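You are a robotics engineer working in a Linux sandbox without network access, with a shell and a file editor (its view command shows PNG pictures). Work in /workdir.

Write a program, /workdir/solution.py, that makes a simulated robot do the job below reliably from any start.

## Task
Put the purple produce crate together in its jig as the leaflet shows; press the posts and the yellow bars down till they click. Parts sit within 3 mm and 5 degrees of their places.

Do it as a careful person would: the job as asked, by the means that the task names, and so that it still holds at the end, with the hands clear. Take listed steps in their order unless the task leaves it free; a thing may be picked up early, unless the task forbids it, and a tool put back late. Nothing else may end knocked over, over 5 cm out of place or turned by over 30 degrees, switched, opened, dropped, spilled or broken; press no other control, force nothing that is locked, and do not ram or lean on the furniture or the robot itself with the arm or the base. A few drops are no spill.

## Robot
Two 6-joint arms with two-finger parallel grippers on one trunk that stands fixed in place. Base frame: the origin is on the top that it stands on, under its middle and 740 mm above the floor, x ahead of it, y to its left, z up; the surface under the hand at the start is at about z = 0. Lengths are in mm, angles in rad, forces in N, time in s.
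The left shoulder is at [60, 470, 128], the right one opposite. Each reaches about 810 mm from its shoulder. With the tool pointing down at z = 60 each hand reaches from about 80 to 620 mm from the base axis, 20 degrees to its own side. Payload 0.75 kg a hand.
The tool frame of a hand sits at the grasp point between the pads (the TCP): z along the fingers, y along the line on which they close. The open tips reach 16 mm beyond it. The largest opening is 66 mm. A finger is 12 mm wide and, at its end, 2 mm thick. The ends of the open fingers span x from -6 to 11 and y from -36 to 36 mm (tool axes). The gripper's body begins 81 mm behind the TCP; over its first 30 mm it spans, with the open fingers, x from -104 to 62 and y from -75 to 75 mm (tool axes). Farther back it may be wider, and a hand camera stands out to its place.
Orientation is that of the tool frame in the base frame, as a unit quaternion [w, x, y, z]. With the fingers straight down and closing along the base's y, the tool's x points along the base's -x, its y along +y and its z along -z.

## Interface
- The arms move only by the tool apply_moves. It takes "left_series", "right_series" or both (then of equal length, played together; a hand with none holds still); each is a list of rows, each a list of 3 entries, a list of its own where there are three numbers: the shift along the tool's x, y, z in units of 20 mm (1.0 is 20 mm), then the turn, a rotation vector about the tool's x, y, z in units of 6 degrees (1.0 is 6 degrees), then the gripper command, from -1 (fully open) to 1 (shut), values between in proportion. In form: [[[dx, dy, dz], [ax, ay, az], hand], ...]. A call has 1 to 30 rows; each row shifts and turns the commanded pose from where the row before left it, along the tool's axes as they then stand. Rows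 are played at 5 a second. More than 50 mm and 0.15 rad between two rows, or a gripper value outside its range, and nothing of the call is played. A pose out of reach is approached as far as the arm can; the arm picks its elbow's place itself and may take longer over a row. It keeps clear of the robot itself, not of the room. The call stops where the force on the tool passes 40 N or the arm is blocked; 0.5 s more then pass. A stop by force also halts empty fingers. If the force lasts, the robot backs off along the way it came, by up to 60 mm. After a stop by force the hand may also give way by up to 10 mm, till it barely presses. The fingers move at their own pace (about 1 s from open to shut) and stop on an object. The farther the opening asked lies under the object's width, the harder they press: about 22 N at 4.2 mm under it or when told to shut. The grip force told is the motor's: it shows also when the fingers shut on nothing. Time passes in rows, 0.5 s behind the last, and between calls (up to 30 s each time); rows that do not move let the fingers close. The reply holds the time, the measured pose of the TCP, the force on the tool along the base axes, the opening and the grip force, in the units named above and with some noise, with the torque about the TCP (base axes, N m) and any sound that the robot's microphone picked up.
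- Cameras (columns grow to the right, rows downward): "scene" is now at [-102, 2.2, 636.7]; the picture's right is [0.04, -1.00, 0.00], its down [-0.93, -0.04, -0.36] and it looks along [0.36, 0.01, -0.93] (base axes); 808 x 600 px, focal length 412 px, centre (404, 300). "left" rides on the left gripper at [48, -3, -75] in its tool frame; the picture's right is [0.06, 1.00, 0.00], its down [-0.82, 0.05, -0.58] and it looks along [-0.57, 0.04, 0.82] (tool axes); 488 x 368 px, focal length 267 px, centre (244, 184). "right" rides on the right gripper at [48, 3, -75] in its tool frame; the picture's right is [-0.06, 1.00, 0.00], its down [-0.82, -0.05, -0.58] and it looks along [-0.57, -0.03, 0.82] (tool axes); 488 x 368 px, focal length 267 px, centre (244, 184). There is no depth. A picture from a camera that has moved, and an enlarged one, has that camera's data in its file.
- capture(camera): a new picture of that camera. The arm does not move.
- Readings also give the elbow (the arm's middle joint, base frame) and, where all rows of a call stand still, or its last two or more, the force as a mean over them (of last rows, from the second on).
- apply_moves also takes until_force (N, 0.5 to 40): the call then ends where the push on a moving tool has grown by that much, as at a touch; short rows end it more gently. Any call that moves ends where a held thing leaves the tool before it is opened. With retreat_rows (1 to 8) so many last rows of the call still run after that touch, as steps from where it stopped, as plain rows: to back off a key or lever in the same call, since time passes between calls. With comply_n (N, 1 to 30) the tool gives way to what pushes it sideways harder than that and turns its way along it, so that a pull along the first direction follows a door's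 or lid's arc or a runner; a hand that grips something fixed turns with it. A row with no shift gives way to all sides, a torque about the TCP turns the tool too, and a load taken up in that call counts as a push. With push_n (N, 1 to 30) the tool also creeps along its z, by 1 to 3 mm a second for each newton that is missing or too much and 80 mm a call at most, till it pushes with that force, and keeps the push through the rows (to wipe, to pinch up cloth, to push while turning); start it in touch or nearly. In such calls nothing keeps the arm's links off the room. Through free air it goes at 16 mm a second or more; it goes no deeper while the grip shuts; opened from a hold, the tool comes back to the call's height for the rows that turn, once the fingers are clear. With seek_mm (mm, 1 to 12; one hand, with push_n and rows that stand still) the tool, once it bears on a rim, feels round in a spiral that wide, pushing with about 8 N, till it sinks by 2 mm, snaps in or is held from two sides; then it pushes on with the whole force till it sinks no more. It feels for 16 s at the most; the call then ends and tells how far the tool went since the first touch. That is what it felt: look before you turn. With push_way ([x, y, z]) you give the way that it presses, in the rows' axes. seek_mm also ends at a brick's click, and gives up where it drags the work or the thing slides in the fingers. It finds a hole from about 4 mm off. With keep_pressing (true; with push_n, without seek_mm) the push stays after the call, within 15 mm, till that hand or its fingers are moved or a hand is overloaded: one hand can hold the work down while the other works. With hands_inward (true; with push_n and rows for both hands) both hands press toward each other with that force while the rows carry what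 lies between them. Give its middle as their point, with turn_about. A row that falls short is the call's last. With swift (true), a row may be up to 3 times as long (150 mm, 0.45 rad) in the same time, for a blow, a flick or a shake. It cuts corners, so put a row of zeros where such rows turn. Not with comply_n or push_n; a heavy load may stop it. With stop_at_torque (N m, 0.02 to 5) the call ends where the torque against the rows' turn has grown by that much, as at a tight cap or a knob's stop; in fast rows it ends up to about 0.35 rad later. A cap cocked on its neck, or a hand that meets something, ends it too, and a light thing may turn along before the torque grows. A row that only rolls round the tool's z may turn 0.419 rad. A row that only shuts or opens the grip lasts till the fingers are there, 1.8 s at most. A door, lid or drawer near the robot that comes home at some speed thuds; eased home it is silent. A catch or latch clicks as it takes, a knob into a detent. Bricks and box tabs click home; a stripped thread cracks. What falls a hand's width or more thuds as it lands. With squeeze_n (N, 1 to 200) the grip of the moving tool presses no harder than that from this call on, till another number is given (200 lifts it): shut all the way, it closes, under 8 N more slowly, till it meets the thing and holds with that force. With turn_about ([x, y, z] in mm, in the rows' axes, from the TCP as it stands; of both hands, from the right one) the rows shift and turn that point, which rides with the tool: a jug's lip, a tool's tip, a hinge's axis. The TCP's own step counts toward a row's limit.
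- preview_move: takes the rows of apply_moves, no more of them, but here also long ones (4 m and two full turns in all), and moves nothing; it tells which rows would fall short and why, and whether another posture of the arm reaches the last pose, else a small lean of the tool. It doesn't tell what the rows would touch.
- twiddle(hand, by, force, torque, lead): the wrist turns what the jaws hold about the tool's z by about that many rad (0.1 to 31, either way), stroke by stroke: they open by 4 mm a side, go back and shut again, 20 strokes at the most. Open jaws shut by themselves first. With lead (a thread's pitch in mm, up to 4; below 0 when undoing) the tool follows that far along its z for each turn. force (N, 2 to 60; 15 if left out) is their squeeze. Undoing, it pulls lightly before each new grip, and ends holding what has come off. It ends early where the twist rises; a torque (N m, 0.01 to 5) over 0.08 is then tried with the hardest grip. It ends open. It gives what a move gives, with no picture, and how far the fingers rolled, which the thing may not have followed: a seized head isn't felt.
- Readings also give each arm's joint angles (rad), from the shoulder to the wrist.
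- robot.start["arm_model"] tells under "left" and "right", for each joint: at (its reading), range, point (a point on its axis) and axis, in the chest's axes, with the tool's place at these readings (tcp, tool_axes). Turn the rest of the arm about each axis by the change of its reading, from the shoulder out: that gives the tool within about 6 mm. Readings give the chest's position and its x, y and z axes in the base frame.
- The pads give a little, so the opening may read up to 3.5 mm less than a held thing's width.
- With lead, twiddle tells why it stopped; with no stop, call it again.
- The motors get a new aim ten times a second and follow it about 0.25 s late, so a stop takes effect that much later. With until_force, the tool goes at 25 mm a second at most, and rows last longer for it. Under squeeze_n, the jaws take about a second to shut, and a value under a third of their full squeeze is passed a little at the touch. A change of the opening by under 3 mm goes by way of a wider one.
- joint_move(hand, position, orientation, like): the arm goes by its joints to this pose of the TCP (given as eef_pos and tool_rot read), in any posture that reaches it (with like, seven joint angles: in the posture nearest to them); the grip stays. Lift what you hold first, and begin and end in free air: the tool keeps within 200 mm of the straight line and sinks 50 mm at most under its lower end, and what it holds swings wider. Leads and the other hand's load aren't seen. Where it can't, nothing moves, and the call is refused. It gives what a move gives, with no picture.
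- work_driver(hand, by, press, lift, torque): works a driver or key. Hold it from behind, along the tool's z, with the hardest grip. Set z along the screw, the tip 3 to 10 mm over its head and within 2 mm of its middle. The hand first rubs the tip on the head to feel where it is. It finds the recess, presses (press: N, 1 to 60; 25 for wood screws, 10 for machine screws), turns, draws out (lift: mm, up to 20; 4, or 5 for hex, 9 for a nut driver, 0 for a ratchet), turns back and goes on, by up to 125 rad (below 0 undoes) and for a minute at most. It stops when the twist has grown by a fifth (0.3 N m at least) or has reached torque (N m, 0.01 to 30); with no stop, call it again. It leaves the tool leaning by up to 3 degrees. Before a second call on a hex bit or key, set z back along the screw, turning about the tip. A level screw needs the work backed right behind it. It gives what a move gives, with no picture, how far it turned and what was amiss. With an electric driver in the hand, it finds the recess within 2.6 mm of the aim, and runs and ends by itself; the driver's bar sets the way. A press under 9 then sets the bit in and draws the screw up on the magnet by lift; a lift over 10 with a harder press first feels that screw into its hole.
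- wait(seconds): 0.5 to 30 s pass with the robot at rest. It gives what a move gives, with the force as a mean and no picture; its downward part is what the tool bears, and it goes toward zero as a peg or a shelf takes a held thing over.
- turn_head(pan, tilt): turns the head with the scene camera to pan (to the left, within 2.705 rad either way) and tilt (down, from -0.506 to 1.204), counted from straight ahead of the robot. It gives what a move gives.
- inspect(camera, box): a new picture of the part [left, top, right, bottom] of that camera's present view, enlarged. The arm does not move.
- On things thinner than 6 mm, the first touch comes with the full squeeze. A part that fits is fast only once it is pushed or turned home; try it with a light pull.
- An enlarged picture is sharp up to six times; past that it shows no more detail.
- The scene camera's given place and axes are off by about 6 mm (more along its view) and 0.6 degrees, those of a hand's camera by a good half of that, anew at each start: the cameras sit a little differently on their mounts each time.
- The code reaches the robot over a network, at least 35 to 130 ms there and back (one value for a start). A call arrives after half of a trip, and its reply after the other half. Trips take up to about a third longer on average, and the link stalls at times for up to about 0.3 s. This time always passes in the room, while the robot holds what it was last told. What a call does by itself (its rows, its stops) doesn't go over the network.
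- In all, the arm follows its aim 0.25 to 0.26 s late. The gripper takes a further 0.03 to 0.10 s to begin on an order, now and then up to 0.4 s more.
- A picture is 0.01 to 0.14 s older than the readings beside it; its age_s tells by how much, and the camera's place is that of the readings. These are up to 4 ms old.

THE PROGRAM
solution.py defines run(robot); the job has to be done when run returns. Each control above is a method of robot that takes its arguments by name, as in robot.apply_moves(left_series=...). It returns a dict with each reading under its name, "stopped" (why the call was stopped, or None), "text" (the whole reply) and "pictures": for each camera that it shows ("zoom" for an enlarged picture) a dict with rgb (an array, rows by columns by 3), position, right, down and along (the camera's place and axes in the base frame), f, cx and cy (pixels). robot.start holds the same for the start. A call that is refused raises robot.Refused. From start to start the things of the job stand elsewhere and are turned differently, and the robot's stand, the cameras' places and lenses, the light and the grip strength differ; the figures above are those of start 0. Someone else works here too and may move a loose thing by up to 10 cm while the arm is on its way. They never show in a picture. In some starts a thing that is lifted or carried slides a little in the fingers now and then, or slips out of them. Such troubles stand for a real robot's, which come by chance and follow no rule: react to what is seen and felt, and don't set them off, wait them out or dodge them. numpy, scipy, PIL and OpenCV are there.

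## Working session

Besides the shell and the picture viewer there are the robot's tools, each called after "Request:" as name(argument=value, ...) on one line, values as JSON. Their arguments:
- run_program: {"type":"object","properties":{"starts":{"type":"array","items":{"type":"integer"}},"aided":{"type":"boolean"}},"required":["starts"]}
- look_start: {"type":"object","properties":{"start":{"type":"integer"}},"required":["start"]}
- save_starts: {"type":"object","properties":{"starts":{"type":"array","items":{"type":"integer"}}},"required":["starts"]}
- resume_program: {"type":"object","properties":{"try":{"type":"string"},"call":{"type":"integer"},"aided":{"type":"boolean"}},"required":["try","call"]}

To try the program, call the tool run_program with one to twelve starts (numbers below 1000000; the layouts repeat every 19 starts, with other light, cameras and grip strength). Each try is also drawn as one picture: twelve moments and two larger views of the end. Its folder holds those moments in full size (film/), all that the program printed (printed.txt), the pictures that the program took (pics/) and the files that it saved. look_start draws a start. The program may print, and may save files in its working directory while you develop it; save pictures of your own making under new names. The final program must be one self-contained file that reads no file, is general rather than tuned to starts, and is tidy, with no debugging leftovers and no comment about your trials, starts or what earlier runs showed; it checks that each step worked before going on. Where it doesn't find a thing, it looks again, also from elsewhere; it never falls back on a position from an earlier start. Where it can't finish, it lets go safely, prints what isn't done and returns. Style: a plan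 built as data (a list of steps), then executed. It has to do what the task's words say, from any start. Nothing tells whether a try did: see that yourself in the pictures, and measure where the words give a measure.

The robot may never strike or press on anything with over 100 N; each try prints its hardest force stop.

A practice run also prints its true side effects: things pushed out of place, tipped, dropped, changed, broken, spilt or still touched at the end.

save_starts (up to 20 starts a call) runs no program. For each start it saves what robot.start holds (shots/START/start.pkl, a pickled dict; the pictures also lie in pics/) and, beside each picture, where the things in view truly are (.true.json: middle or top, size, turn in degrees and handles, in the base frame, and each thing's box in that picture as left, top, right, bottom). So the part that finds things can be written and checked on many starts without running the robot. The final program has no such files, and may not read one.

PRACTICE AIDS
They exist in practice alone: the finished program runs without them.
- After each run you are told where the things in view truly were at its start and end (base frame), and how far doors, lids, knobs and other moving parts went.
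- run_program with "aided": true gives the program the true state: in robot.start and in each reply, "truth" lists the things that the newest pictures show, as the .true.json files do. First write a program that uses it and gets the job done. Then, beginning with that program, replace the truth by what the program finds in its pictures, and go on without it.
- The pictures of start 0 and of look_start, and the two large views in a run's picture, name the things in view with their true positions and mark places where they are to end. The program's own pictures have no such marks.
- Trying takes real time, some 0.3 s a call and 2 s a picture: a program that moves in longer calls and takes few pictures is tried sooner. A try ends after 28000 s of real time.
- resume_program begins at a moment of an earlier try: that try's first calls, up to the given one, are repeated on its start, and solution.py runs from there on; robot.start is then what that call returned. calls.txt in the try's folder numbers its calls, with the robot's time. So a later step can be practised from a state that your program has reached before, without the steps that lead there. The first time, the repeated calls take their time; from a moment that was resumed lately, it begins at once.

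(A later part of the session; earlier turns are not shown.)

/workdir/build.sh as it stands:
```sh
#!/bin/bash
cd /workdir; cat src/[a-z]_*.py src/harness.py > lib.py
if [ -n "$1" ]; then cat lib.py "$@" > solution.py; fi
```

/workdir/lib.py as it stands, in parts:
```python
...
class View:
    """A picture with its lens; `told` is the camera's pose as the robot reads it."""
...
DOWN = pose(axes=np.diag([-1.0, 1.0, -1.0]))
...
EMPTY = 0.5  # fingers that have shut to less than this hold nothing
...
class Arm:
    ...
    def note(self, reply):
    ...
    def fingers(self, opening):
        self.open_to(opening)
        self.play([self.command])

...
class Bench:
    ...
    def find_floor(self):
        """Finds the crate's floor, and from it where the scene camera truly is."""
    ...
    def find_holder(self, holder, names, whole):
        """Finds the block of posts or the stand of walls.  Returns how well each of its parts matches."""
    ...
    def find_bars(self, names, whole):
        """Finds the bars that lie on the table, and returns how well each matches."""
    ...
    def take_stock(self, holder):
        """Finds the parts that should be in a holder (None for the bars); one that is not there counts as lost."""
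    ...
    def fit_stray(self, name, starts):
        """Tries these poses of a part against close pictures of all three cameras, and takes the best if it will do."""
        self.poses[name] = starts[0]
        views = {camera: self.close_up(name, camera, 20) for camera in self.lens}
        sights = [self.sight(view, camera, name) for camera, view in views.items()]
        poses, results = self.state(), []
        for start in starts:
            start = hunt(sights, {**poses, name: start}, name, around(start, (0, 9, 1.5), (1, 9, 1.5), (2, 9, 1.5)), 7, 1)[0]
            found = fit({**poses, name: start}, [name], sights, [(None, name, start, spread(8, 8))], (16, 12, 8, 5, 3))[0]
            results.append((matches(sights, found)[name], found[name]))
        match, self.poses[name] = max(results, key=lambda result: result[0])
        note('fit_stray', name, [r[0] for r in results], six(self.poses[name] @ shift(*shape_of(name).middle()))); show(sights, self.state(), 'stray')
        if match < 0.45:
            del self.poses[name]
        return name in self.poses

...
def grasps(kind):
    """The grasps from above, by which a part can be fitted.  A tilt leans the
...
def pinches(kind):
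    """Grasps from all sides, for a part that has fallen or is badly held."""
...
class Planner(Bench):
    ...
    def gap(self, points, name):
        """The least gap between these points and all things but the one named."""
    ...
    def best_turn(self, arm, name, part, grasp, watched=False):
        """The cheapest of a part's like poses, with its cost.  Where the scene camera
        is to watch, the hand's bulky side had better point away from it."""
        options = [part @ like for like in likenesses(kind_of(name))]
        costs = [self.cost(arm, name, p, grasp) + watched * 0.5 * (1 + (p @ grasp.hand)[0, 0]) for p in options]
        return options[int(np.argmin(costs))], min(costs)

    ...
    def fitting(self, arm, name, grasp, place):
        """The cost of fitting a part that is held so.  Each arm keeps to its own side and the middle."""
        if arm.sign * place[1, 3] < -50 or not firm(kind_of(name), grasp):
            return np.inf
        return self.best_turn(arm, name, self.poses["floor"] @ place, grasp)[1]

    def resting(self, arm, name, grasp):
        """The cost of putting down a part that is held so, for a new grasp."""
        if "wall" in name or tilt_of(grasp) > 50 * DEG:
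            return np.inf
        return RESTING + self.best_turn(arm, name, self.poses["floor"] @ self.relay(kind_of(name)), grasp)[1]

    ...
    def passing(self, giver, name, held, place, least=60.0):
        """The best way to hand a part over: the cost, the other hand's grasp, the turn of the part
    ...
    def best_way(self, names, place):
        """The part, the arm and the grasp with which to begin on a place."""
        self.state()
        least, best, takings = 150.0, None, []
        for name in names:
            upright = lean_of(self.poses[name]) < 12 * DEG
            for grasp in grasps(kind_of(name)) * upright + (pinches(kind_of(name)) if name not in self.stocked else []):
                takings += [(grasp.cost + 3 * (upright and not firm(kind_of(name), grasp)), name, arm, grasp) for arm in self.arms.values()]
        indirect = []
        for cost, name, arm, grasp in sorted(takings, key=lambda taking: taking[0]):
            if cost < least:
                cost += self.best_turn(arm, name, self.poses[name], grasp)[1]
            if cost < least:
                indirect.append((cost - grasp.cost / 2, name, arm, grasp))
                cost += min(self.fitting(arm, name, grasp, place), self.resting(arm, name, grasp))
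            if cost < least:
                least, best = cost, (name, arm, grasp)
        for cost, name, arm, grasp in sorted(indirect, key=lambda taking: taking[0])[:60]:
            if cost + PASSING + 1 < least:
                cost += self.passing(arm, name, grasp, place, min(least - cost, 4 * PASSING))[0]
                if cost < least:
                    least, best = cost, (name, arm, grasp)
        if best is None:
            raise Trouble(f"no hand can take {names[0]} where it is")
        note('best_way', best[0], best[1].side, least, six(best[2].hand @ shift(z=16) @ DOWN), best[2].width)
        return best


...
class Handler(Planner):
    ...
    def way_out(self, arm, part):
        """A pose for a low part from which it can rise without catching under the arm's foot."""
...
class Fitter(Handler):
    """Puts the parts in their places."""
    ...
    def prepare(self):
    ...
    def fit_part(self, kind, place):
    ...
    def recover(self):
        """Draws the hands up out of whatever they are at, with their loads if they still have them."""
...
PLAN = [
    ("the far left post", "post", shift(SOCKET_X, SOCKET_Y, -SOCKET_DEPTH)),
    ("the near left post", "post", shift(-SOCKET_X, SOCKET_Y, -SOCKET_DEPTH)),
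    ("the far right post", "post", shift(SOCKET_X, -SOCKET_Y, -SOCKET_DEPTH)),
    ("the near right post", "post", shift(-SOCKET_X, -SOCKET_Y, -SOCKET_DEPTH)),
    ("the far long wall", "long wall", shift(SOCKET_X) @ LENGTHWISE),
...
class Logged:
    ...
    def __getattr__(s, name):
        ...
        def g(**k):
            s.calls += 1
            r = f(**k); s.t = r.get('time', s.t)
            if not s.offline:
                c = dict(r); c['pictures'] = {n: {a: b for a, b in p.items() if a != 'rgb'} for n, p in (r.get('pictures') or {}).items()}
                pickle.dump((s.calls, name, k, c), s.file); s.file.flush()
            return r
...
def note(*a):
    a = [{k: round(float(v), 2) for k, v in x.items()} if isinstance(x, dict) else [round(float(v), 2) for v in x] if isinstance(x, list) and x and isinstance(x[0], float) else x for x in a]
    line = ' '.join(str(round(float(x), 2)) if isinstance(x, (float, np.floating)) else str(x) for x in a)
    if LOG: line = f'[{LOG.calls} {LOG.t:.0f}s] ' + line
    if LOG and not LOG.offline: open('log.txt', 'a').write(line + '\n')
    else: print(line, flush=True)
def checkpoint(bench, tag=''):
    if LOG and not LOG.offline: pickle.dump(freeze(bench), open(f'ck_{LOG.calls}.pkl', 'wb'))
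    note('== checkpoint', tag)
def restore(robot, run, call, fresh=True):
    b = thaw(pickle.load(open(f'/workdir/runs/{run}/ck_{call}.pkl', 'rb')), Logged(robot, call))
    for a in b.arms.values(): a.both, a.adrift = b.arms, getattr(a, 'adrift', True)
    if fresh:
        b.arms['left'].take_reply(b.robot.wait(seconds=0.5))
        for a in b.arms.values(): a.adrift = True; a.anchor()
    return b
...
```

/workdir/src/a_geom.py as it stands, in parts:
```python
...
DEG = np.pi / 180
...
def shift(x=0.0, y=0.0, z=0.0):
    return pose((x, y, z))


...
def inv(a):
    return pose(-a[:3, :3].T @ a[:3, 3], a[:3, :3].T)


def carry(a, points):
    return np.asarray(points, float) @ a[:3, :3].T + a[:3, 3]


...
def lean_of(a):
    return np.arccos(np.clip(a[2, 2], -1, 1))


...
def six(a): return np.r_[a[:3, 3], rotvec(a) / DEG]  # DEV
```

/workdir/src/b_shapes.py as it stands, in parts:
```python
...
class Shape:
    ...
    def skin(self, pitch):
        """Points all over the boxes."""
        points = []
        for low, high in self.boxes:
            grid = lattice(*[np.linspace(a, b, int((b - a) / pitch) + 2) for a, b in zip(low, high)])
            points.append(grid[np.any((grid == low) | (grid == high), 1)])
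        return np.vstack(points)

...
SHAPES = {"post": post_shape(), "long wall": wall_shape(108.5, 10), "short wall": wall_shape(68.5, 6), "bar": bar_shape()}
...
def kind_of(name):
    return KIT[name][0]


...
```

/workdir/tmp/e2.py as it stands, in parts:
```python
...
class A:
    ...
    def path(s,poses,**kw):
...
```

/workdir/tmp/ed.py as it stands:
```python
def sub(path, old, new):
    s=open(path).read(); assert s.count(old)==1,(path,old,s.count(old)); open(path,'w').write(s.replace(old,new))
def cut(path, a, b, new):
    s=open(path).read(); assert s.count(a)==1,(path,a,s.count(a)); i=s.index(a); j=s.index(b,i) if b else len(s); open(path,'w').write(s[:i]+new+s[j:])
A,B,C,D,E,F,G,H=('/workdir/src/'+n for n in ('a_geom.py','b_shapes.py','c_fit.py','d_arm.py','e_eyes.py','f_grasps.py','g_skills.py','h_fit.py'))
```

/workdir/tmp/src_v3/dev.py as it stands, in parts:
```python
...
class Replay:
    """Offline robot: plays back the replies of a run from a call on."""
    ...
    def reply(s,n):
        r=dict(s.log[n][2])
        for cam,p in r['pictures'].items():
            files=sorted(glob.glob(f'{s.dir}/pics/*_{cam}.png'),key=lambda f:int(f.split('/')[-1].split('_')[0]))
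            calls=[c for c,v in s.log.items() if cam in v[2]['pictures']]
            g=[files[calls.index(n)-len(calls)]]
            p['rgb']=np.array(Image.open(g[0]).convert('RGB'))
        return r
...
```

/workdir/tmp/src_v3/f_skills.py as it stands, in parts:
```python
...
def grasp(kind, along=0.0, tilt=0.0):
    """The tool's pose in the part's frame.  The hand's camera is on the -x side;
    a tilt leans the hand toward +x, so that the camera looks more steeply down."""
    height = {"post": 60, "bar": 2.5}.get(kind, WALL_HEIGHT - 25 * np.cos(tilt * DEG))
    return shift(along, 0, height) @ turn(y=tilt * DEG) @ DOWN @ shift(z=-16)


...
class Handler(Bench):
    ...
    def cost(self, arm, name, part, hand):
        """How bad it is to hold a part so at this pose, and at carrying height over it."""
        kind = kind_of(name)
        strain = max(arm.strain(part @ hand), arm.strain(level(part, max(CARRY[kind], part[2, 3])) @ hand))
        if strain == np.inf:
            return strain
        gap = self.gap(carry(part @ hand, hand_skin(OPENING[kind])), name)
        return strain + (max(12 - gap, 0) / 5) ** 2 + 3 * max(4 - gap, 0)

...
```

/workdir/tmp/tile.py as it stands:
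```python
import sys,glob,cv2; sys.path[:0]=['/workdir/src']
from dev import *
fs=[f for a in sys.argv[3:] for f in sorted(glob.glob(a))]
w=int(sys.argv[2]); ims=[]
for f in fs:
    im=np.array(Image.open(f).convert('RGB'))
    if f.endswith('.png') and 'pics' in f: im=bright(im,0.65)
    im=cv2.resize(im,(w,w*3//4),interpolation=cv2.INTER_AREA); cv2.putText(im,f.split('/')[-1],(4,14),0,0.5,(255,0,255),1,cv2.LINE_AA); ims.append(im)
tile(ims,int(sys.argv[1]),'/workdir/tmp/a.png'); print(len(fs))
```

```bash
        """The parts of this kind that can be taken next, freshly found.  One that has strayed comes first."""
        names = [name for name in KIT if kind_of(name) == kind and name not in self.placed]
        if self.stocked.issuperset(names):
            self.take_stock(KIT[names[0]][1])
        for name in sorted(set(names) - self.stocked, key=lambda name: (name in self.poses, name)):
            if self.find_loose(name):
                return [name]
        names = [name for name in names if name in self.stocked and name in self.poses]
        if not names:
            raise Trouble(f"no {kind} is to be seen")
        return names
''')
# fitting
cut(H,"# What the scene camera is to show","class Fitter","")
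sub(H,'''        self.find_holder("stand"), self.find_holder("block"), self.find_bars(["bar 1", "bar 2"])
''','''        for holder in ("stand", "block", None):
            self.take_stock(holder)
''')
cut(H,"    # -- getting a part into","    # -- seating",'''    def fetch(self, kind, place):
        """Gets a part, well held, over its place.  Returns the arm and the place turned the handiest way."""
        for _ in range(8):
            arm = next((arm for arm in self.arms.values() if arm.load), None)
            if arm is None:
                name, arm, grasp = self.best_way(self.locate(kind), place)
                self.take(arm, name, grasp)
                checkpoint(self, 'taken')
            self.state()
            fitting, resting = self.fitting(arm, arm.load, self.held(arm), place), self.resting(arm, arm.load, self.held(arm))
            note('fetch', arm.side, arm.load, fitting, resting)
            if fitting < min(resting + 6, 18):
                turned = self.bring(arm, place)
                if firm(kind, self.held(arm)):
                    return arm, turned
            elif resting < 20:
                self.set_down(arm)
            else:
                self.hand_over(arm, place)
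        raise Trouble(f"no hand gets a good hold of a {kind}")

''')
cut(H,"    def fit_part(","# ---------------------------------------------------------------- the job",'''    def fit_part(self, kind, place):
        arm, place = self.fetch(kind, place)
        checkpoint(self, 'in hand')
        name, seat = arm.load, {"post": self.seat_post, "bar": self.seat_bar}.get(kind, self.seat_wall)
        try:
            if not seat(arm, place):
                raise Trouble(f"{name} does not go in")
        except Trouble:
            if not arm.latched:
                raise
        latched, self.placed[name] = arm.latched, place
        self.let_go(arm)
        if not (self.sits_right(name) or self.sits_right(name) or latched):
            del self.placed[name], self.poses[name]
            raise Trouble(f"{name} does not sit right")

    # -- when something has gone wrong

    def recover(self):
        """Draws the hands up out of whatever they are at, with their loads if they still have them."""
        for arm in self.arms.values():
            arm.take_reply(self.robot.wait(seconds=1.0))
            if arm.load and arm.opening < EMPTY:
                note('LOST', arm.load, arm.opening)
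                self.poses.pop(arm.load, None)
                self.stocked -= {name for name in KIT if kind_of(name) == kind_of(arm.load) == "bar"}
                arm.load = None
        for arm in sorted(self.arms.values(), key=lambda arm: arm.load is not None):
            if arm.load:
                arm.rise(CARRY[kind_of(arm.load)])
                arm.anchor()
                continue
            if arm.lowest(arm.tool) < CLEAR or arm.other.load:
                arm.fingers(max(arm.opening + 12, 1 + 33 * (1 - arm.grip)) if arm.opening > EMPTY else 0)
                arm.play([arm.command @ shift(z=-back) for back in range(5, 65, 5)])
                arm.rise(CLEAR + 24)
            arm.park()


''')
E
cat > tmp/whole.py <<'E'
def go_on(b, first=0):
    for i,(label,kind,place) in list(enumerate(PLAN))[first:]:
        for attempt in range(5):
            try:
                note('#### STEP',i,label); b.fit_part(kind,place); checkpoint(b,f'done {i}'); break
            except Trouble as t:
                note('TROUBLE',label,t); print(label,t)
                for c in ('scene','left','right'): b.view(c)
                try: b.recover()
                except Trouble as t: note('TROUBLE in recover',t)
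                checkpoint(b,f'recovered {i}'); b.view('scene')
        else:
            note('GAVE UP'); return
    note('FINISHED')
def run(robot):
    b=Fitter(Logged(robot))
    try:
        b.prepare(); checkpoint(b,'prepared'); go_on(b)
    except Exception: note('CRASH',traceback.format_exc())
E
./build.sh tmp/whole.py; python3 -c "import lib"; cat tmp/t16.py tmp/t11.py
```

```text
import sys,time; sys.path[:0]=['/workdir','/workdir/src']
import lib; from lib import *
import dev
lib.note=lambda *a:None; lib.show=lambda *a:None
def truth(b,f):
    k={'long crate wall':'long wall','short crate wall':'short wall','stacking bar':'bar','corner post':'post'}; cnt={}
    for t in f.truth:
        c=t['centre']; yaw=t['yaw']*DEG+(np.pi/2 if t['size'][1]>t['size'][0] else 0)
        if t['name'] in k:
            kk=k[t['name']]; cnt[kk]=cnt.get(kk,0)+1; b.poses[f'{kk} {cnt[kk]}']=shift(c[0],c[1],t['foot_top_z'][0])@turn(z=yaw)
        elif t['name']=='crate floor': b.poses['floor']=shift(c[0],c[1],24)
        elif t['name']=='post block': b.poses['block']=shift(c[0],c[1])@turn(z=t['yaw']*DEG)
        elif t['name']=='wall stand': b.poses['stand']=shift(c[0],c[1])@turn(z=t['yaw']*DEG+np.pi/2)
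if __name__=='__main__':
  for n in range(int(sys.argv[1]),int(sys.argv[2])):
    f=dev.Fake(n); b=Fitter(f); truth(b,f); L,R=b.arms['left'],b.arms['right']; out=[]; t0=time.time()
    for i,(label,kind,place) in enumerate(PLAN):
        names=[m for m in KIT if kind_of(m)==kind and m not in b.placed]
        arm,other=(L,R) if place[1,3]>-50 else (R,L)
        c,name,tk,h=min((w for m in names for w in b.ways(m,place,arm,other)),key=lambda w:w[0])
        s=f'{c:.1f}' if tk is arm else f'({c-6:.1f})'
        if kind=='bar':
            R.load=name; R.hold=inv(R.tool)@b.poses[name]; p=shift(z=6)@b.poses[name]; o=b.way_out(R,p); R.load=None
            if o is not p: s+=str(np.round(six(inv(p)@o)[[0,1,5]]).astype(int))+f'g{b.gap(carry(o,SHAPES["bar"].skin(12)),name):.0f}'
        out.append(s); b.placed[name]=place
    print(n,' '.join(out),f'{time.time()-t0:.0f}s')
import sys,time; sys.path[:0]=['/workdir','/workdir/src']
import lib
from lib import *; from dev import *
if len(sys.argv)>3: lib.note=lambda *a:None
for s in range(int(sys.argv[1]),int(sys.argv[2])):
    r=Fake(s); b=Bench(r); t=time.time()
    ok=[b.find_floor(),b.find_holder('block'),b.find_holder('stand'),b.find_bars(['bar 1','bar 2'])]
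    f=[x for x in r.truth if x['name']=='crate floor'][0]; W=shift(*f['centre'][:2],24)@inv(b.poses['floor'])
    err=[]
    for n in KIT:
        if n in b.poses:
            c=carry(W@b.poses[n],(0,0,{'post':61,'bar':10}.get(kind_of(n),47)))
            err.append(min(np.linalg.norm(c-x['centre']) for x in r.truth if kind_of(n).split()[0] in x['name']))
    print(s,ok,np.round(err,1),round(time.time()-t),flush=True)
```

```bash
cd /workdir; python3 - <<'E'
import sys; sys.path.insert(0,'tmp')
from ed import *
sub(H,"""                arm.fingers(max(arm.opening + 12, 1 + 33 * (1 - arm.grip)) if arm.opening > EMPTY else 0)
""","""                if arm.grip == 1 and arm.opening > EMPTY:
                    arm.fingers(arm.opening + 12)
""")
cut('tmp/t16.py',"        arm,other=(L,R)","        out.append",'''        name,tk,g=b.best_way(names,place); c=b.best_turn(tk,name,b.poses[name],g)[1]+g.cost
        fi,re=b.fitting(tk,name,g,place),b.resting(tk,name,g); v=six(g.hand@shift(z=16)@DOWN)
        s=f'{tk.side[0]}{c:.1f}'
        if fi<min(re+6,18): s+=f'+{fi:.1f}'
        elif re<20: s+=f'r{re-6:.1f}'
        else:
            cc,T,like,part=b.passing(tk,name,g,place); w=six(like@T.hand@shift(z=16)@DOWN@inv(like)); s+=f'[{v[0]:.0f},{v[4]:.0f}>{w[0]:.0f},{w[4]:.0f},{like[0,0]:.0f} c{cc:.1f}]'
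        if kind=='bar':
            R.load=name; R.hold=inv(R.tool)@b.poses[name]; p=shift(z=6)@b.poses[name]; o=b.way_out(R,p); R.load=None
            if o is not p: s+=str(np.round(six(inv(p)@o)[[0,1,5]]).astype(int))+f'g{b.gap(carry(o,SHAPES["bar"].skin(12)),name):.0f}'
''')
sub('tmp/t11.py',"""ok=[b.find_floor(),b.find_holder('block'),b.find_holder('stand'),b.find_bars(['bar 1','bar 2'])]""","""ok=[b.find_floor(),b.take_stock('block'),b.take_stock('stand'),b.take_stock(None)]; ok=[ok[0],len(b.stocked)]""")
E
./build.sh tmp/whole.py; export OMP_NUM_THREADS=1; (python3 tmp/t16.py 0 10 > tmp/o1 2>&1 &  python3 tmp/t16.py 10 19 > tmp/o2 2>&1; wait); cat tmp/o1 tmp/o2
```

```text
Traceback (most recent call last):
  File "/workdir/tmp/t16.py", line 19, in <module>
    name,tk,g=b.best_way(names,place); c=b.best_turn(tk,name,b.poses[name],g)[1]+g.cost
              ~~~~~~~~~~^^^^^^^^^^^^^
  File "/workdir/lib.py", line 1553, in best_way
    for grasp in grasps(kind_of(name)) * upright + (pinches(kind_of(name)) if name not in self.stocked else []):
                 ~~~~~~~~~~~~~~~~~~~~~~^~~~~~~~~
TypeError: can't multiply sequence by non-int of type 'numpy.bool'
Traceback (most recent call last):
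  File "/workdir/tmp/t16.py", line 19, in <module>
    name,tk,g=b.best_way(names,place); c=b.best_turn(tk,name,b.poses[name],g)[1]+g.cost
              ~~~~~~~~~~^^^^^^^^^^^^^
  File "/workdir/lib.py", line 1553, in best_way
    for grasp in grasps(kind_of(name)) * upright + (pinches(kind_of(name)) if name not in self.stocked else []):
                 ~~~~~~~~~~~~~~~~~~~~~~^~~~~~~~~
TypeError: can't multiply sequence by non-int of type 'numpy.bool'
```

```bash
cd /workdir; python3 - <<'E'
import sys; sys.path.insert(0,'tmp')
from ed import *
cut(F,"            upright = lean_of(self.poses[name]) < 12","        indirect = []",'''            kind = kind_of(name)
            options = [(grasp.cost, grasp) for grasp in grasps(kind)] if lean_of(self.poses[name]) < 12 * DEG else []
            if name not in self.stocked:
                options += [(grasp.cost + 4 * bool(options), grasp) for grasp in pinches(kind)]
            takings += [(cost, name, arm, grasp) for cost, grasp in options for arm in self.arms.values()]
''')
E
./build.sh tmp/whole.py; export OMP_NUM_THREADS=1; (timeout 550 python3 -u tmp/t16.py 0 10 > tmp/o1 2>&1 & timeout 550 python3 -u tmp/t16.py 10 19 > tmp/o2 2>&1; wait); cat tmp/o1 tmp/o2
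```

```text
0 r2.4r0.0 r0.3r0.0 r0.0+0.0 r0.0+0.0 l1.3+0.5 l0.1+0.4 l0.1+0.0 l4.2[30,45>-15,-26,-1 c8.6] r0.3r0.3[40  0  0]g14 r0.0+0.0 44s
1 r2.4r0.1 r0.4r0.0 r0.0+0.0 r0.0+0.0 l1.3+0.5 l0.4+0.0 l0.1+0.0 l2.9[15,45>-15,-26,-1 c9.3] r0.3r0.3 r0.6+0.1[52  0  0]g12 45s
2 r2.4r0.1 r0.4r0.0 r0.0+0.0 r0.0+0.0 l1.2+0.5 l0.4+0.4 l0.1+0.0 l4.1[30,45>-15,-26,-1 c8.6] r0.3r0.3[12  0  0]g15 r0.0+0.0 44s
3 r2.4r0.1 r0.3r0.0 r0.0+0.0 r0.1+0.0 l1.3+0.5 l0.5+0.1 l0.2+0.0 l4.0[30,45>-15,-26,-1 c8.6] r0.3r0.3[16  0  0]g12 r0.1+0.0 53s
4 r2.4r0.1 r0.6r0.0 r0.0+0.0 r0.0+0.0 l1.2+0.5 l0.3+0.4 l0.1+0.0 l4.3[30,45>-15,-26,-1 c8.6] r0.3r0.3[24  0  0]g13 r1.6+0.0 37s
5 r2.4r0.1 r0.5r0.0 r0.0+0.0 r0.0+0.0 l1.2+0.5 l0.3+0.4 l0.1+0.0 l4.1[30,45>-15,-26,-1 c8.6] r0.3r0.3[36  0  0]g15 r0.0+0.0 35s
6 r2.4r0.1 r0.3r0.0 r0.0+0.0 r0.0+0.0 l1.2+0.5 l0.3+0.4 l0.2+0.0 l5.0[45,36>-15,-26,-1 c8.9] r0.3r0.3[12  0  0]g12 r0.1+0.0[20  0  0]g15 39s
7 r2.3r0.1 r0.4r0.0 r0.0+0.0 r0.0+0.0 l1.2+0.5 l0.3+0.4 l0.1+0.0 l3.0[30,26>-15,-36,-1 c11.2] r0.3r0.3 r0.0+0.0[8 0 0]g15 39s
8 r2.4r0.1 r0.7r0.0 r0.0+0.0 r0.0+0.0 l1.2+0.5 l0.7+0.1 l0.1+0.0 l4.1[30,45>-15,-26,-1 c8.6] r0.3r0.3[48  0  0]g13 r0.0+0.0 47s
9 r2.4r0.1 r0.3r0.0 r0.0+0.0 r0.0+0.0 l1.2+0.5 l9.5+0.1 l0.1+0.0 l4.0[30,45>-15,-26,-1 c8.5] r0.3r0.3[24  0  0]g16 r0.3+0.1[48  0  0]g13 47s
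10 r2.4r0.1 r0.3r0.0 r0.0+0.0 r0.0+0.0 l1.3+0.5 l1.1+0.0 l0.2+0.0 l4.1[30,45>-15,-26,-1 c8.5] r0.1r0.5 r4.0+0.0 50s
11 r2.4r0.1 r0.4r0.0 r0.0+0.0 r0.0+0.0 l1.1+0.5 l0.4+0.4 l0.1+0.0 l3.1[15,45>-15,-26,-1 c9.3] r0.1r0.5 r0.4+0.0[52  0  0]g13 46s
12 r2.4r0.1 r0.3r0.0 r0.0+0.0 r0.0+0.0 l1.3+0.5 l0.1+0.4 l0.1+0.0 l4.2[30,45>-15,-26,-1 c8.5] r0.3r0.3[48  0  0]g13 r0.0+0.0 43s
13 r2.4r0.1 r0.4r0.0 r0.0+0.0 r0.0+0.0 l1.2+0.5 l0.3+0.0 l0.1+0.0 l4.3[30,45>-15,-26,-1 c8.6] r0.3r0.3[44  0  0]g15 r0.1+0.0[16  0  0]g14 44s
14 r2.3r0.1 r0.3r0.0 r0.0+0.0 r0.0+0.0 l1.1+0.5 l0.3+0.4 l0.1+0.0 l3.7[30,36>-15,-26,-1 c9.8] r0.3r0.3[16  0  0]g14 r0.0+0.0 35s
15 r2.3r0.1 r0.4r0.0 r0.0+0.0 r0.0+0.0 l1.1+0.5 l0.2+0.4 l0.2+0.0 l4.5[30,45>-15,-26,-1 c8.6] r0.3r0.3[8 0 0]g15 r0.0+0.0 37s
16 r2.4r0.1 r0.3r0.0 r0.0+0.0 r0.0+0.0 l1.4+0.5 l0.2+0.4 l0.2+0.0 l4.2[30,45>-15,-26,-1 c8.6] r0.3r0.3 r0.7+0.1[  0 -10  10]g14 37s
17 r2.4r0.1 r0.3r0.0 r0.0+0.0 r0.0+0.0 l1.1+0.5 l0.3+0.4 l0.1+0.0 l5.0[45,36>-15,-26,-1 c8.9] r0.3r0.3[12  0  0]g15 r0.0+0.0 40s
18 r2.4r0.1 r0.7r0.0 r0.0+0.0 r0.0+0.0 l2.0+1.3 l0.6+0.5 l0.1+0.1 l3.6[30,36>-15,-26,-1 c9.7] r0.3r0.3[28  0  0]g12 r7.2+0.0[44  0 10]g10 55s
```

```bash
cd /workdir; cat > tmp/go.py <<'E'
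def go_on(b, first=0, last=99):
    for i,(label,kind,place) in list(enumerate(PLAN))[first:last+1]:
        for attempt in range(5):
            try:
                note('#### STEP',i,label); b.fit_part(kind,place); checkpoint(b,f'done {i}'); break
            except (Trouble, b.robot.Refused) as t:
                note('TROUBLE',label,t); print(label,t)
                try: b.recover()
                except (Trouble, b.robot.Refused) as t: note('TROUBLE in recover',t)
                checkpoint(b,f'recovered {i}')
        else:
            note('GAVE UP'); return
    note('FINISHED')
E
cat > tmp/x1.py <<'E'
def run(robot):
    b=restore(robot,'018_start52',206)
    import sys; sys.path.insert(0,'/workdir/src'); import dev
    b.before=View(dev.Replay('018_start52').reply(180)['pictures']['scene']); b.taken_from={}; b.stocked|={'bar 1','bar 2'}
    try: go_on(b,3,3)
    except Exception: note('CRASH',traceback.format_exc())
E
./build.sh tmp/go.py tmp/x1.py
```

```text
(no output)
```

Request:
resume_program(try="018_start52", call=206)

```text
start 52: the program ran to its end; ended at 518 s after 67 calls; force stops 0; side effects: none; picture: runs/021_start52/film.png
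truly, at the start (base frame, mm): long crate wall middle [261.0, 369.0, 55.0], turned -20.0 degrees; long crate wall middle [246.0, 327.0, 55.0], turned -20.0 degrees; short crate wall middle [231.0, 286.0, 55.0], turned -20.0 degrees; short crate wall middle [216.0, 245.0, 55.0], turned -20.0 degrees; corner post middle [266.0, -277.0, 67.0], turned -74.0 degrees; corner post middle [325.0, -260.0, 67.0], turned -74.0 degrees; corner post middle [282.0, -337.0, 67.0], turned -74.0 degrees; corner post middle [342.0, -320.0, 67.0], turned -74.0 degrees; stacking bar middle [20.0, -274.0, 10.0], turned -4.0 degrees; stacking bar middle [181.0, -275.0, 10.0], turned 16.0 degrees; leaflet middle [525.0, -12.0, 133.0], turned -91.0 degrees; crate floor middle [199.0, 0.0, 14.0], turned -90.0 degrees; post block middle [304.0, -299.0, 10.0], turned -74.0 degrees; wall stand middle [239.0, 309.0, 15.0], turned -110.0 degrees
truly, at the end (base frame, mm): long crate wall middle [261.0, 369.0, 55.0], turned -20.0 degrees; long crate wall middle [246.0, 327.0, 55.0], turned -20.0 degrees; short crate wall middle [231.0, 286.0, 55.0], turned -20.0 degrees; short crate wall middle [216.0, 245.0, 55.0], turned -20.0 degrees; corner post middle [274.0, 116.0, 71.0], turned 90.0 degrees; corner post middle [275.0, -114.0, 71.0], turned 180.0 degrees; corner post middle [124.0, 115.0, 71.0], turned 89.0 degrees; corner post middle [125.0, -115.0, 71.0], turned 91.0 degrees; stacking bar middle [20.0, -275.0, 10.0], turned -4.0 degrees; stacking bar middle [181.0, -275.0, 10.0], turned 16.0 degrees; wall stand middle [239.0, 309.0, 15.0], turned -110.0 degrees; post block middle [304.0, -299.0, 10.0], turned -74.0 degrees
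```

```bash
cd /workdir; grep -vE ' go |glide|anchor|settle|find_hand' runs/021_start52/log.txt | cut -c1-170; python3 tmp/tile.py 4 450 runs/021_start52/film/*.png
```

```text
[209 380s] #### STEP 3 the near right post
[214 382s] outline [0.77 0.74 0.72 0.51 0.22 0.22]
[214 382s]    [  10.77 -162.63   15.28  102.86   28.19  103.18]
[214 382s]    [  12.26 -163.08   12.31   69.49   63.86   63.36]
[214 382s]    [   1.6  -145.63   80.33 -118.06 -107.85   41.27]
[214 382s]    [  -0.   -141.46   92.29 -122.15 -103.99   40.48]
[214 382s]    [  -0.75 -149.16   65.19  109.64 -107.25  -17.48]
[217 382s] fit_stray post 2 [0.26, 0.29, 0.47, 0.66, 0.37, 0.26] [  12.47 -162.69   12.3   -72.54  -64.02   64.63]
[217 382s] best_way post 2 right 10.45 [-5.66  0.   82.34  0.   45.    0.  ] 24
[221 418s] aim_at post 2 {'post 2': 0.82} tool [-0.61  0.2  -0.89 -0.01 -0.04  0.  ] part [-0.4  -0.06 -0.05  0.07 -0.47 -0.06]
[224 422s] aim_at post 2 {'post 2': 0.66} tool [ 0.32  0.21 -0.58  0.03 -0.01 -0.02] part [-0.07 -0.06 -0.19  0.09 -0.06 -0.14]
[226 425s] clasp post 2 23.3 miss [-0.17 -0.3   0.48  0.1  -0.13 -0.33]
[226 425s] way_out [0. 0. 0. 0. 0. 0.]
[227 429s] == checkpoint taken
[227 429s] fetch right post 2 inf 9.54
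[231 433s] measure post 2 [0.8, 0.8, 0.8, 0.84] hold [-0.13 -0.01  0.39  0.02  0.07 -0.3 ] tool [1.58 0.9  0.41 0.48 0.21 0.09]
[235 438s] measure post 2 [0.75, 0.76, 0.75, 0.78] hold [ 0.21 -0.07 -0.69  0.06 -0.28  0.13] tool [-0.32 -1.48  0.03  0.19 -0.08 -0.1 ]
[237 444s] set down [-1.46  1.27  0.67  0.37  0.22 -0.03]
[243 460s] rested post 2 {'post 2': 0.77} [-1.41 -0.34 -0.    0.   -0.01 -0.47]
[243 460s] best_way post 2 right 0.26 [  0.   0.  60.   0. -15.   0.] 24
[246 466s] aim_at post 2 {'post 2': 0.73} tool [-0.22  0.16 -0.25 -0.15  0.02  0.04] part [-0.06 -0.06 -0.12 -0.41 -0.27 -0.01]
[249 471s] aim_at post 2 {'post 2': 0.71} tool [-0.12  0.04  0.11 -0.03 -0.03 -0.01] part [-0.05 -0.01  0.03 -0.08  0.04 -0.08]
[253 480s] clasp post 2 23.3 miss [ 0.51  0.2   2.7  -0.22  0.14 -0.14]
[253 480s] way_out [0. 0. 0. 0. 0. 0.]
[254 482s] == checkpoint taken
[254 482s] fetch right post 2 0.0 6.0
[258 487s] measure post 2 [0.7, 0.69, 0.7, 0.83] hold [-0.19  0.03  0.34  0.03  0.43 -0.01] tool [-0.38  0.17 -0.1  -0.07  0.17 -0.08]
[258 487s] == checkpoint in hand
[262 492s] measure post 2 [0.76, 0.77, 0.76, 0.79] hold [-1.01  0.01 -0.06 -0.01  0.44  0.33] tool [ 0.64  0.39 -0.23 -0.06  0.06 -0.02]
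[266 504s]    said the right tool went since the first touch: [0.5, -0.1, -12.1] | heard: snap | stopped in row 3 (right hand): it sank and bears again, or is held from t
[266 504s] seated [ 1.01  0.83  0.45  0.1  -0.09  0.83]       snap 
[273 518s] inspect post 2 {'post 2': 0.83, 'floor': 0.91} [-0.16  0.03  0.22  0.12  0.37  0.35]
[273 518s] == checkpoint done 3
[273 518s] FINISHED
12
```

View /workdir/tmp/a.png

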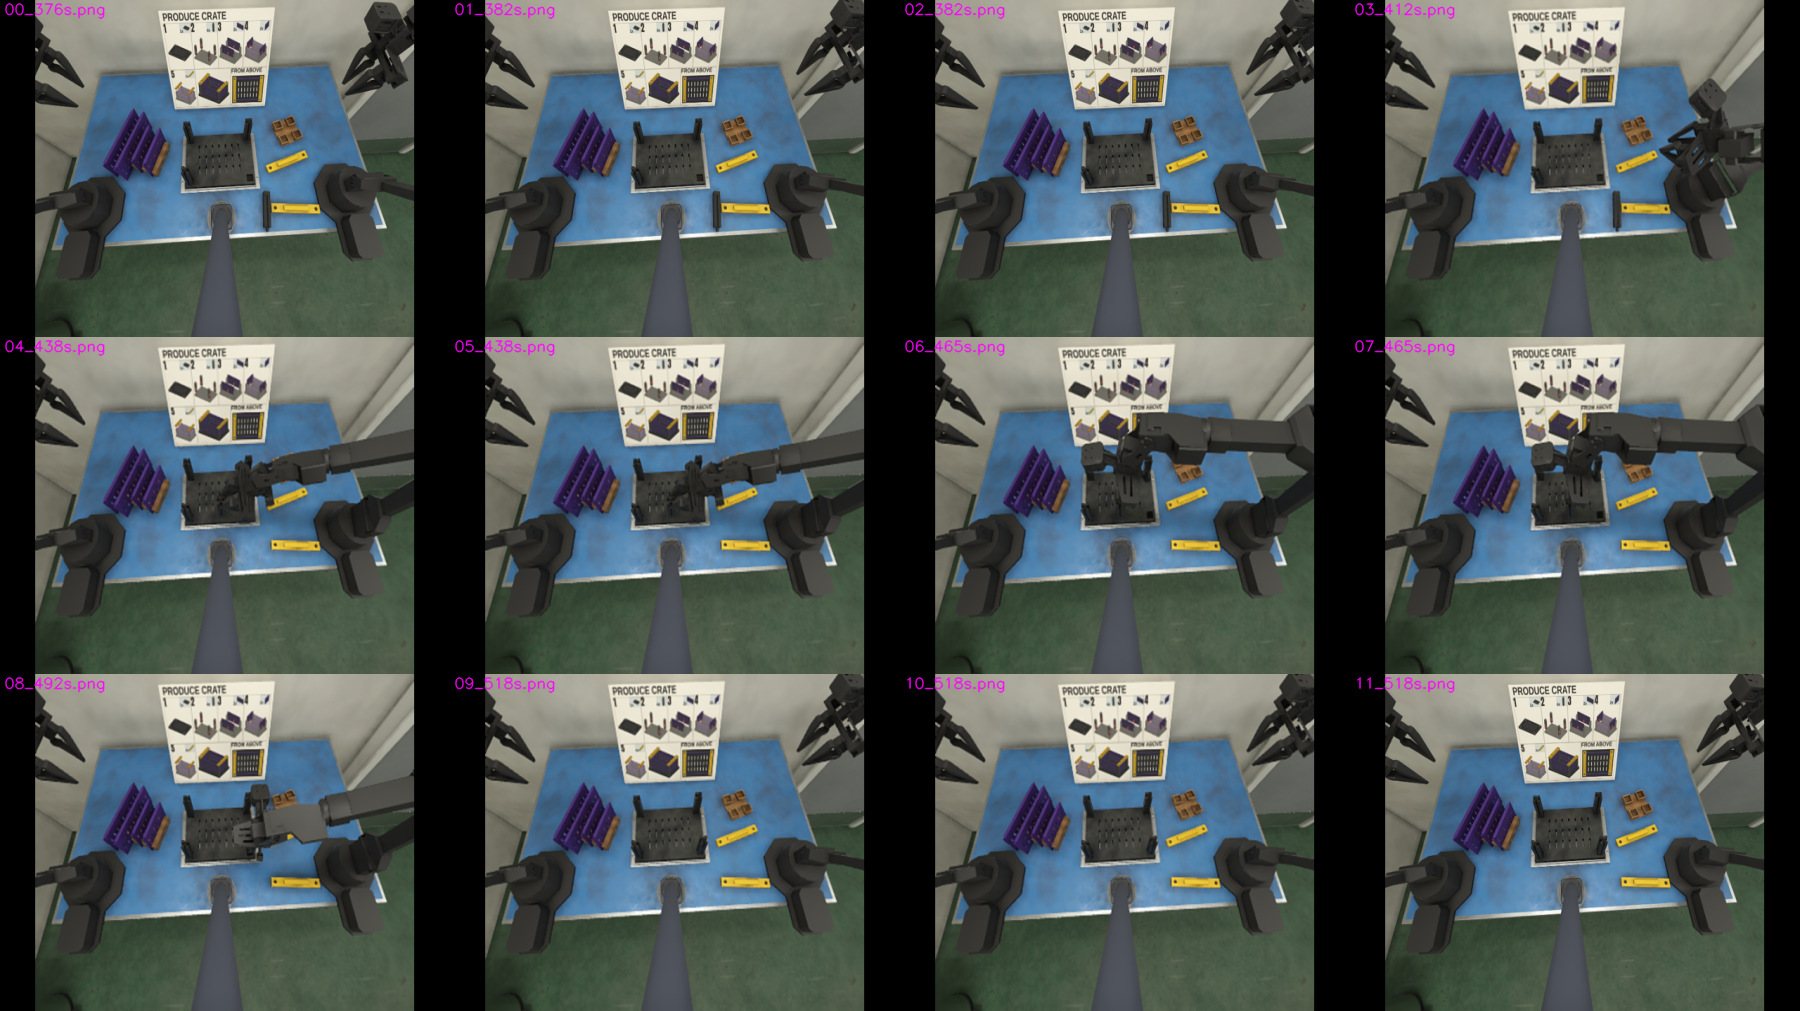

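```bash
cd /workdir; cat > tmp/inject.py <<'E'
class Butter(Logged):
    """DEV: lets the load go now and then."""
    def arm_up(s, bench, rate, seed, kinds=('post','wall','bar'), most=1):
        s.bench, s.rate, s.rng, s.kinds, s.count, s.most = bench, rate, np.random.default_rng(seed), kinds, {}, most
    def apply_moves(s, **k):
        plain = Logged.__getattr__(s, 'apply_moves'); side = [n for n in k if n.endswith('_series')][0]; arm = s.bench.arms[side[:-7]]; rows = k[side]
        if not arm.load or arm.latched or 'push_n' in k or arm.grip < 1 or not any(w in arm.load for w in s.kinds) or s.count.get(arm.load, 0) >= s.most or s.rng.random() > s.rate * len(rows): return plain(**k)
        at = int(s.rng.integers(len(rows))); s.count[arm.load] = s.count.get(arm.load, 0) + 1
        plain(**{side: [[r[0], r[1], r[2] if i < at else 1 - (arm.opening + 9) / 33] for i, r in enumerate(rows)]})
        note('INJECTED', arm.load, at, len(rows))
        return plain(**{side: [[[0, 0, 0], [0, 0, 0], 1.0]]})
E
cat > tmp/whole.py <<'E'
def run(robot):
    b=Fitter(Logged(robot))
    try:
        b.prepare(); checkpoint(b,'prepared'); go_on(b)
    except Exception: note('CRASH',traceback.format_exc())
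E
cat > tmp/stress.py <<'E'
def run(robot):
    r=Butter(robot); b=Fitter(r); r.arm_up(b, 1/400, int(time.time()))
    try:
        b.prepare(); checkpoint(b,'prepared'); go_on(b)
    except Exception: note('CRASH',traceback.format_exc())
E
cat > tmp/ev.sh <<'E'
#!/bin/bash
for d in "$@"; do echo "== $d"; grep -E 'TROUBLE|FAILED|NOT IN|CRASH|Error|GAVE|FINISHED|SLID|pop|force on|crack|short of|INJECTED|fit_stray' $d/log.txt | grep -v 'slipped out' | sed -E 's/fit_stray ([a-z ]*[0-9]) \[[^]]*\]/stray \1/; s/ +/ /g' | cut -c1-150; done
E
python3 - <<'E'
import sys; sys.path.insert(0,'tmp')
from ed import *
sub(E,"note('fit_stray', name, [r[0] for r in results], six(","note('fit_stray', name, [r[0] for r in results], match, six(")
E
./build.sh tmp/go.py tmp/inject.py tmp/stress.py
```

```text
(no output)
```

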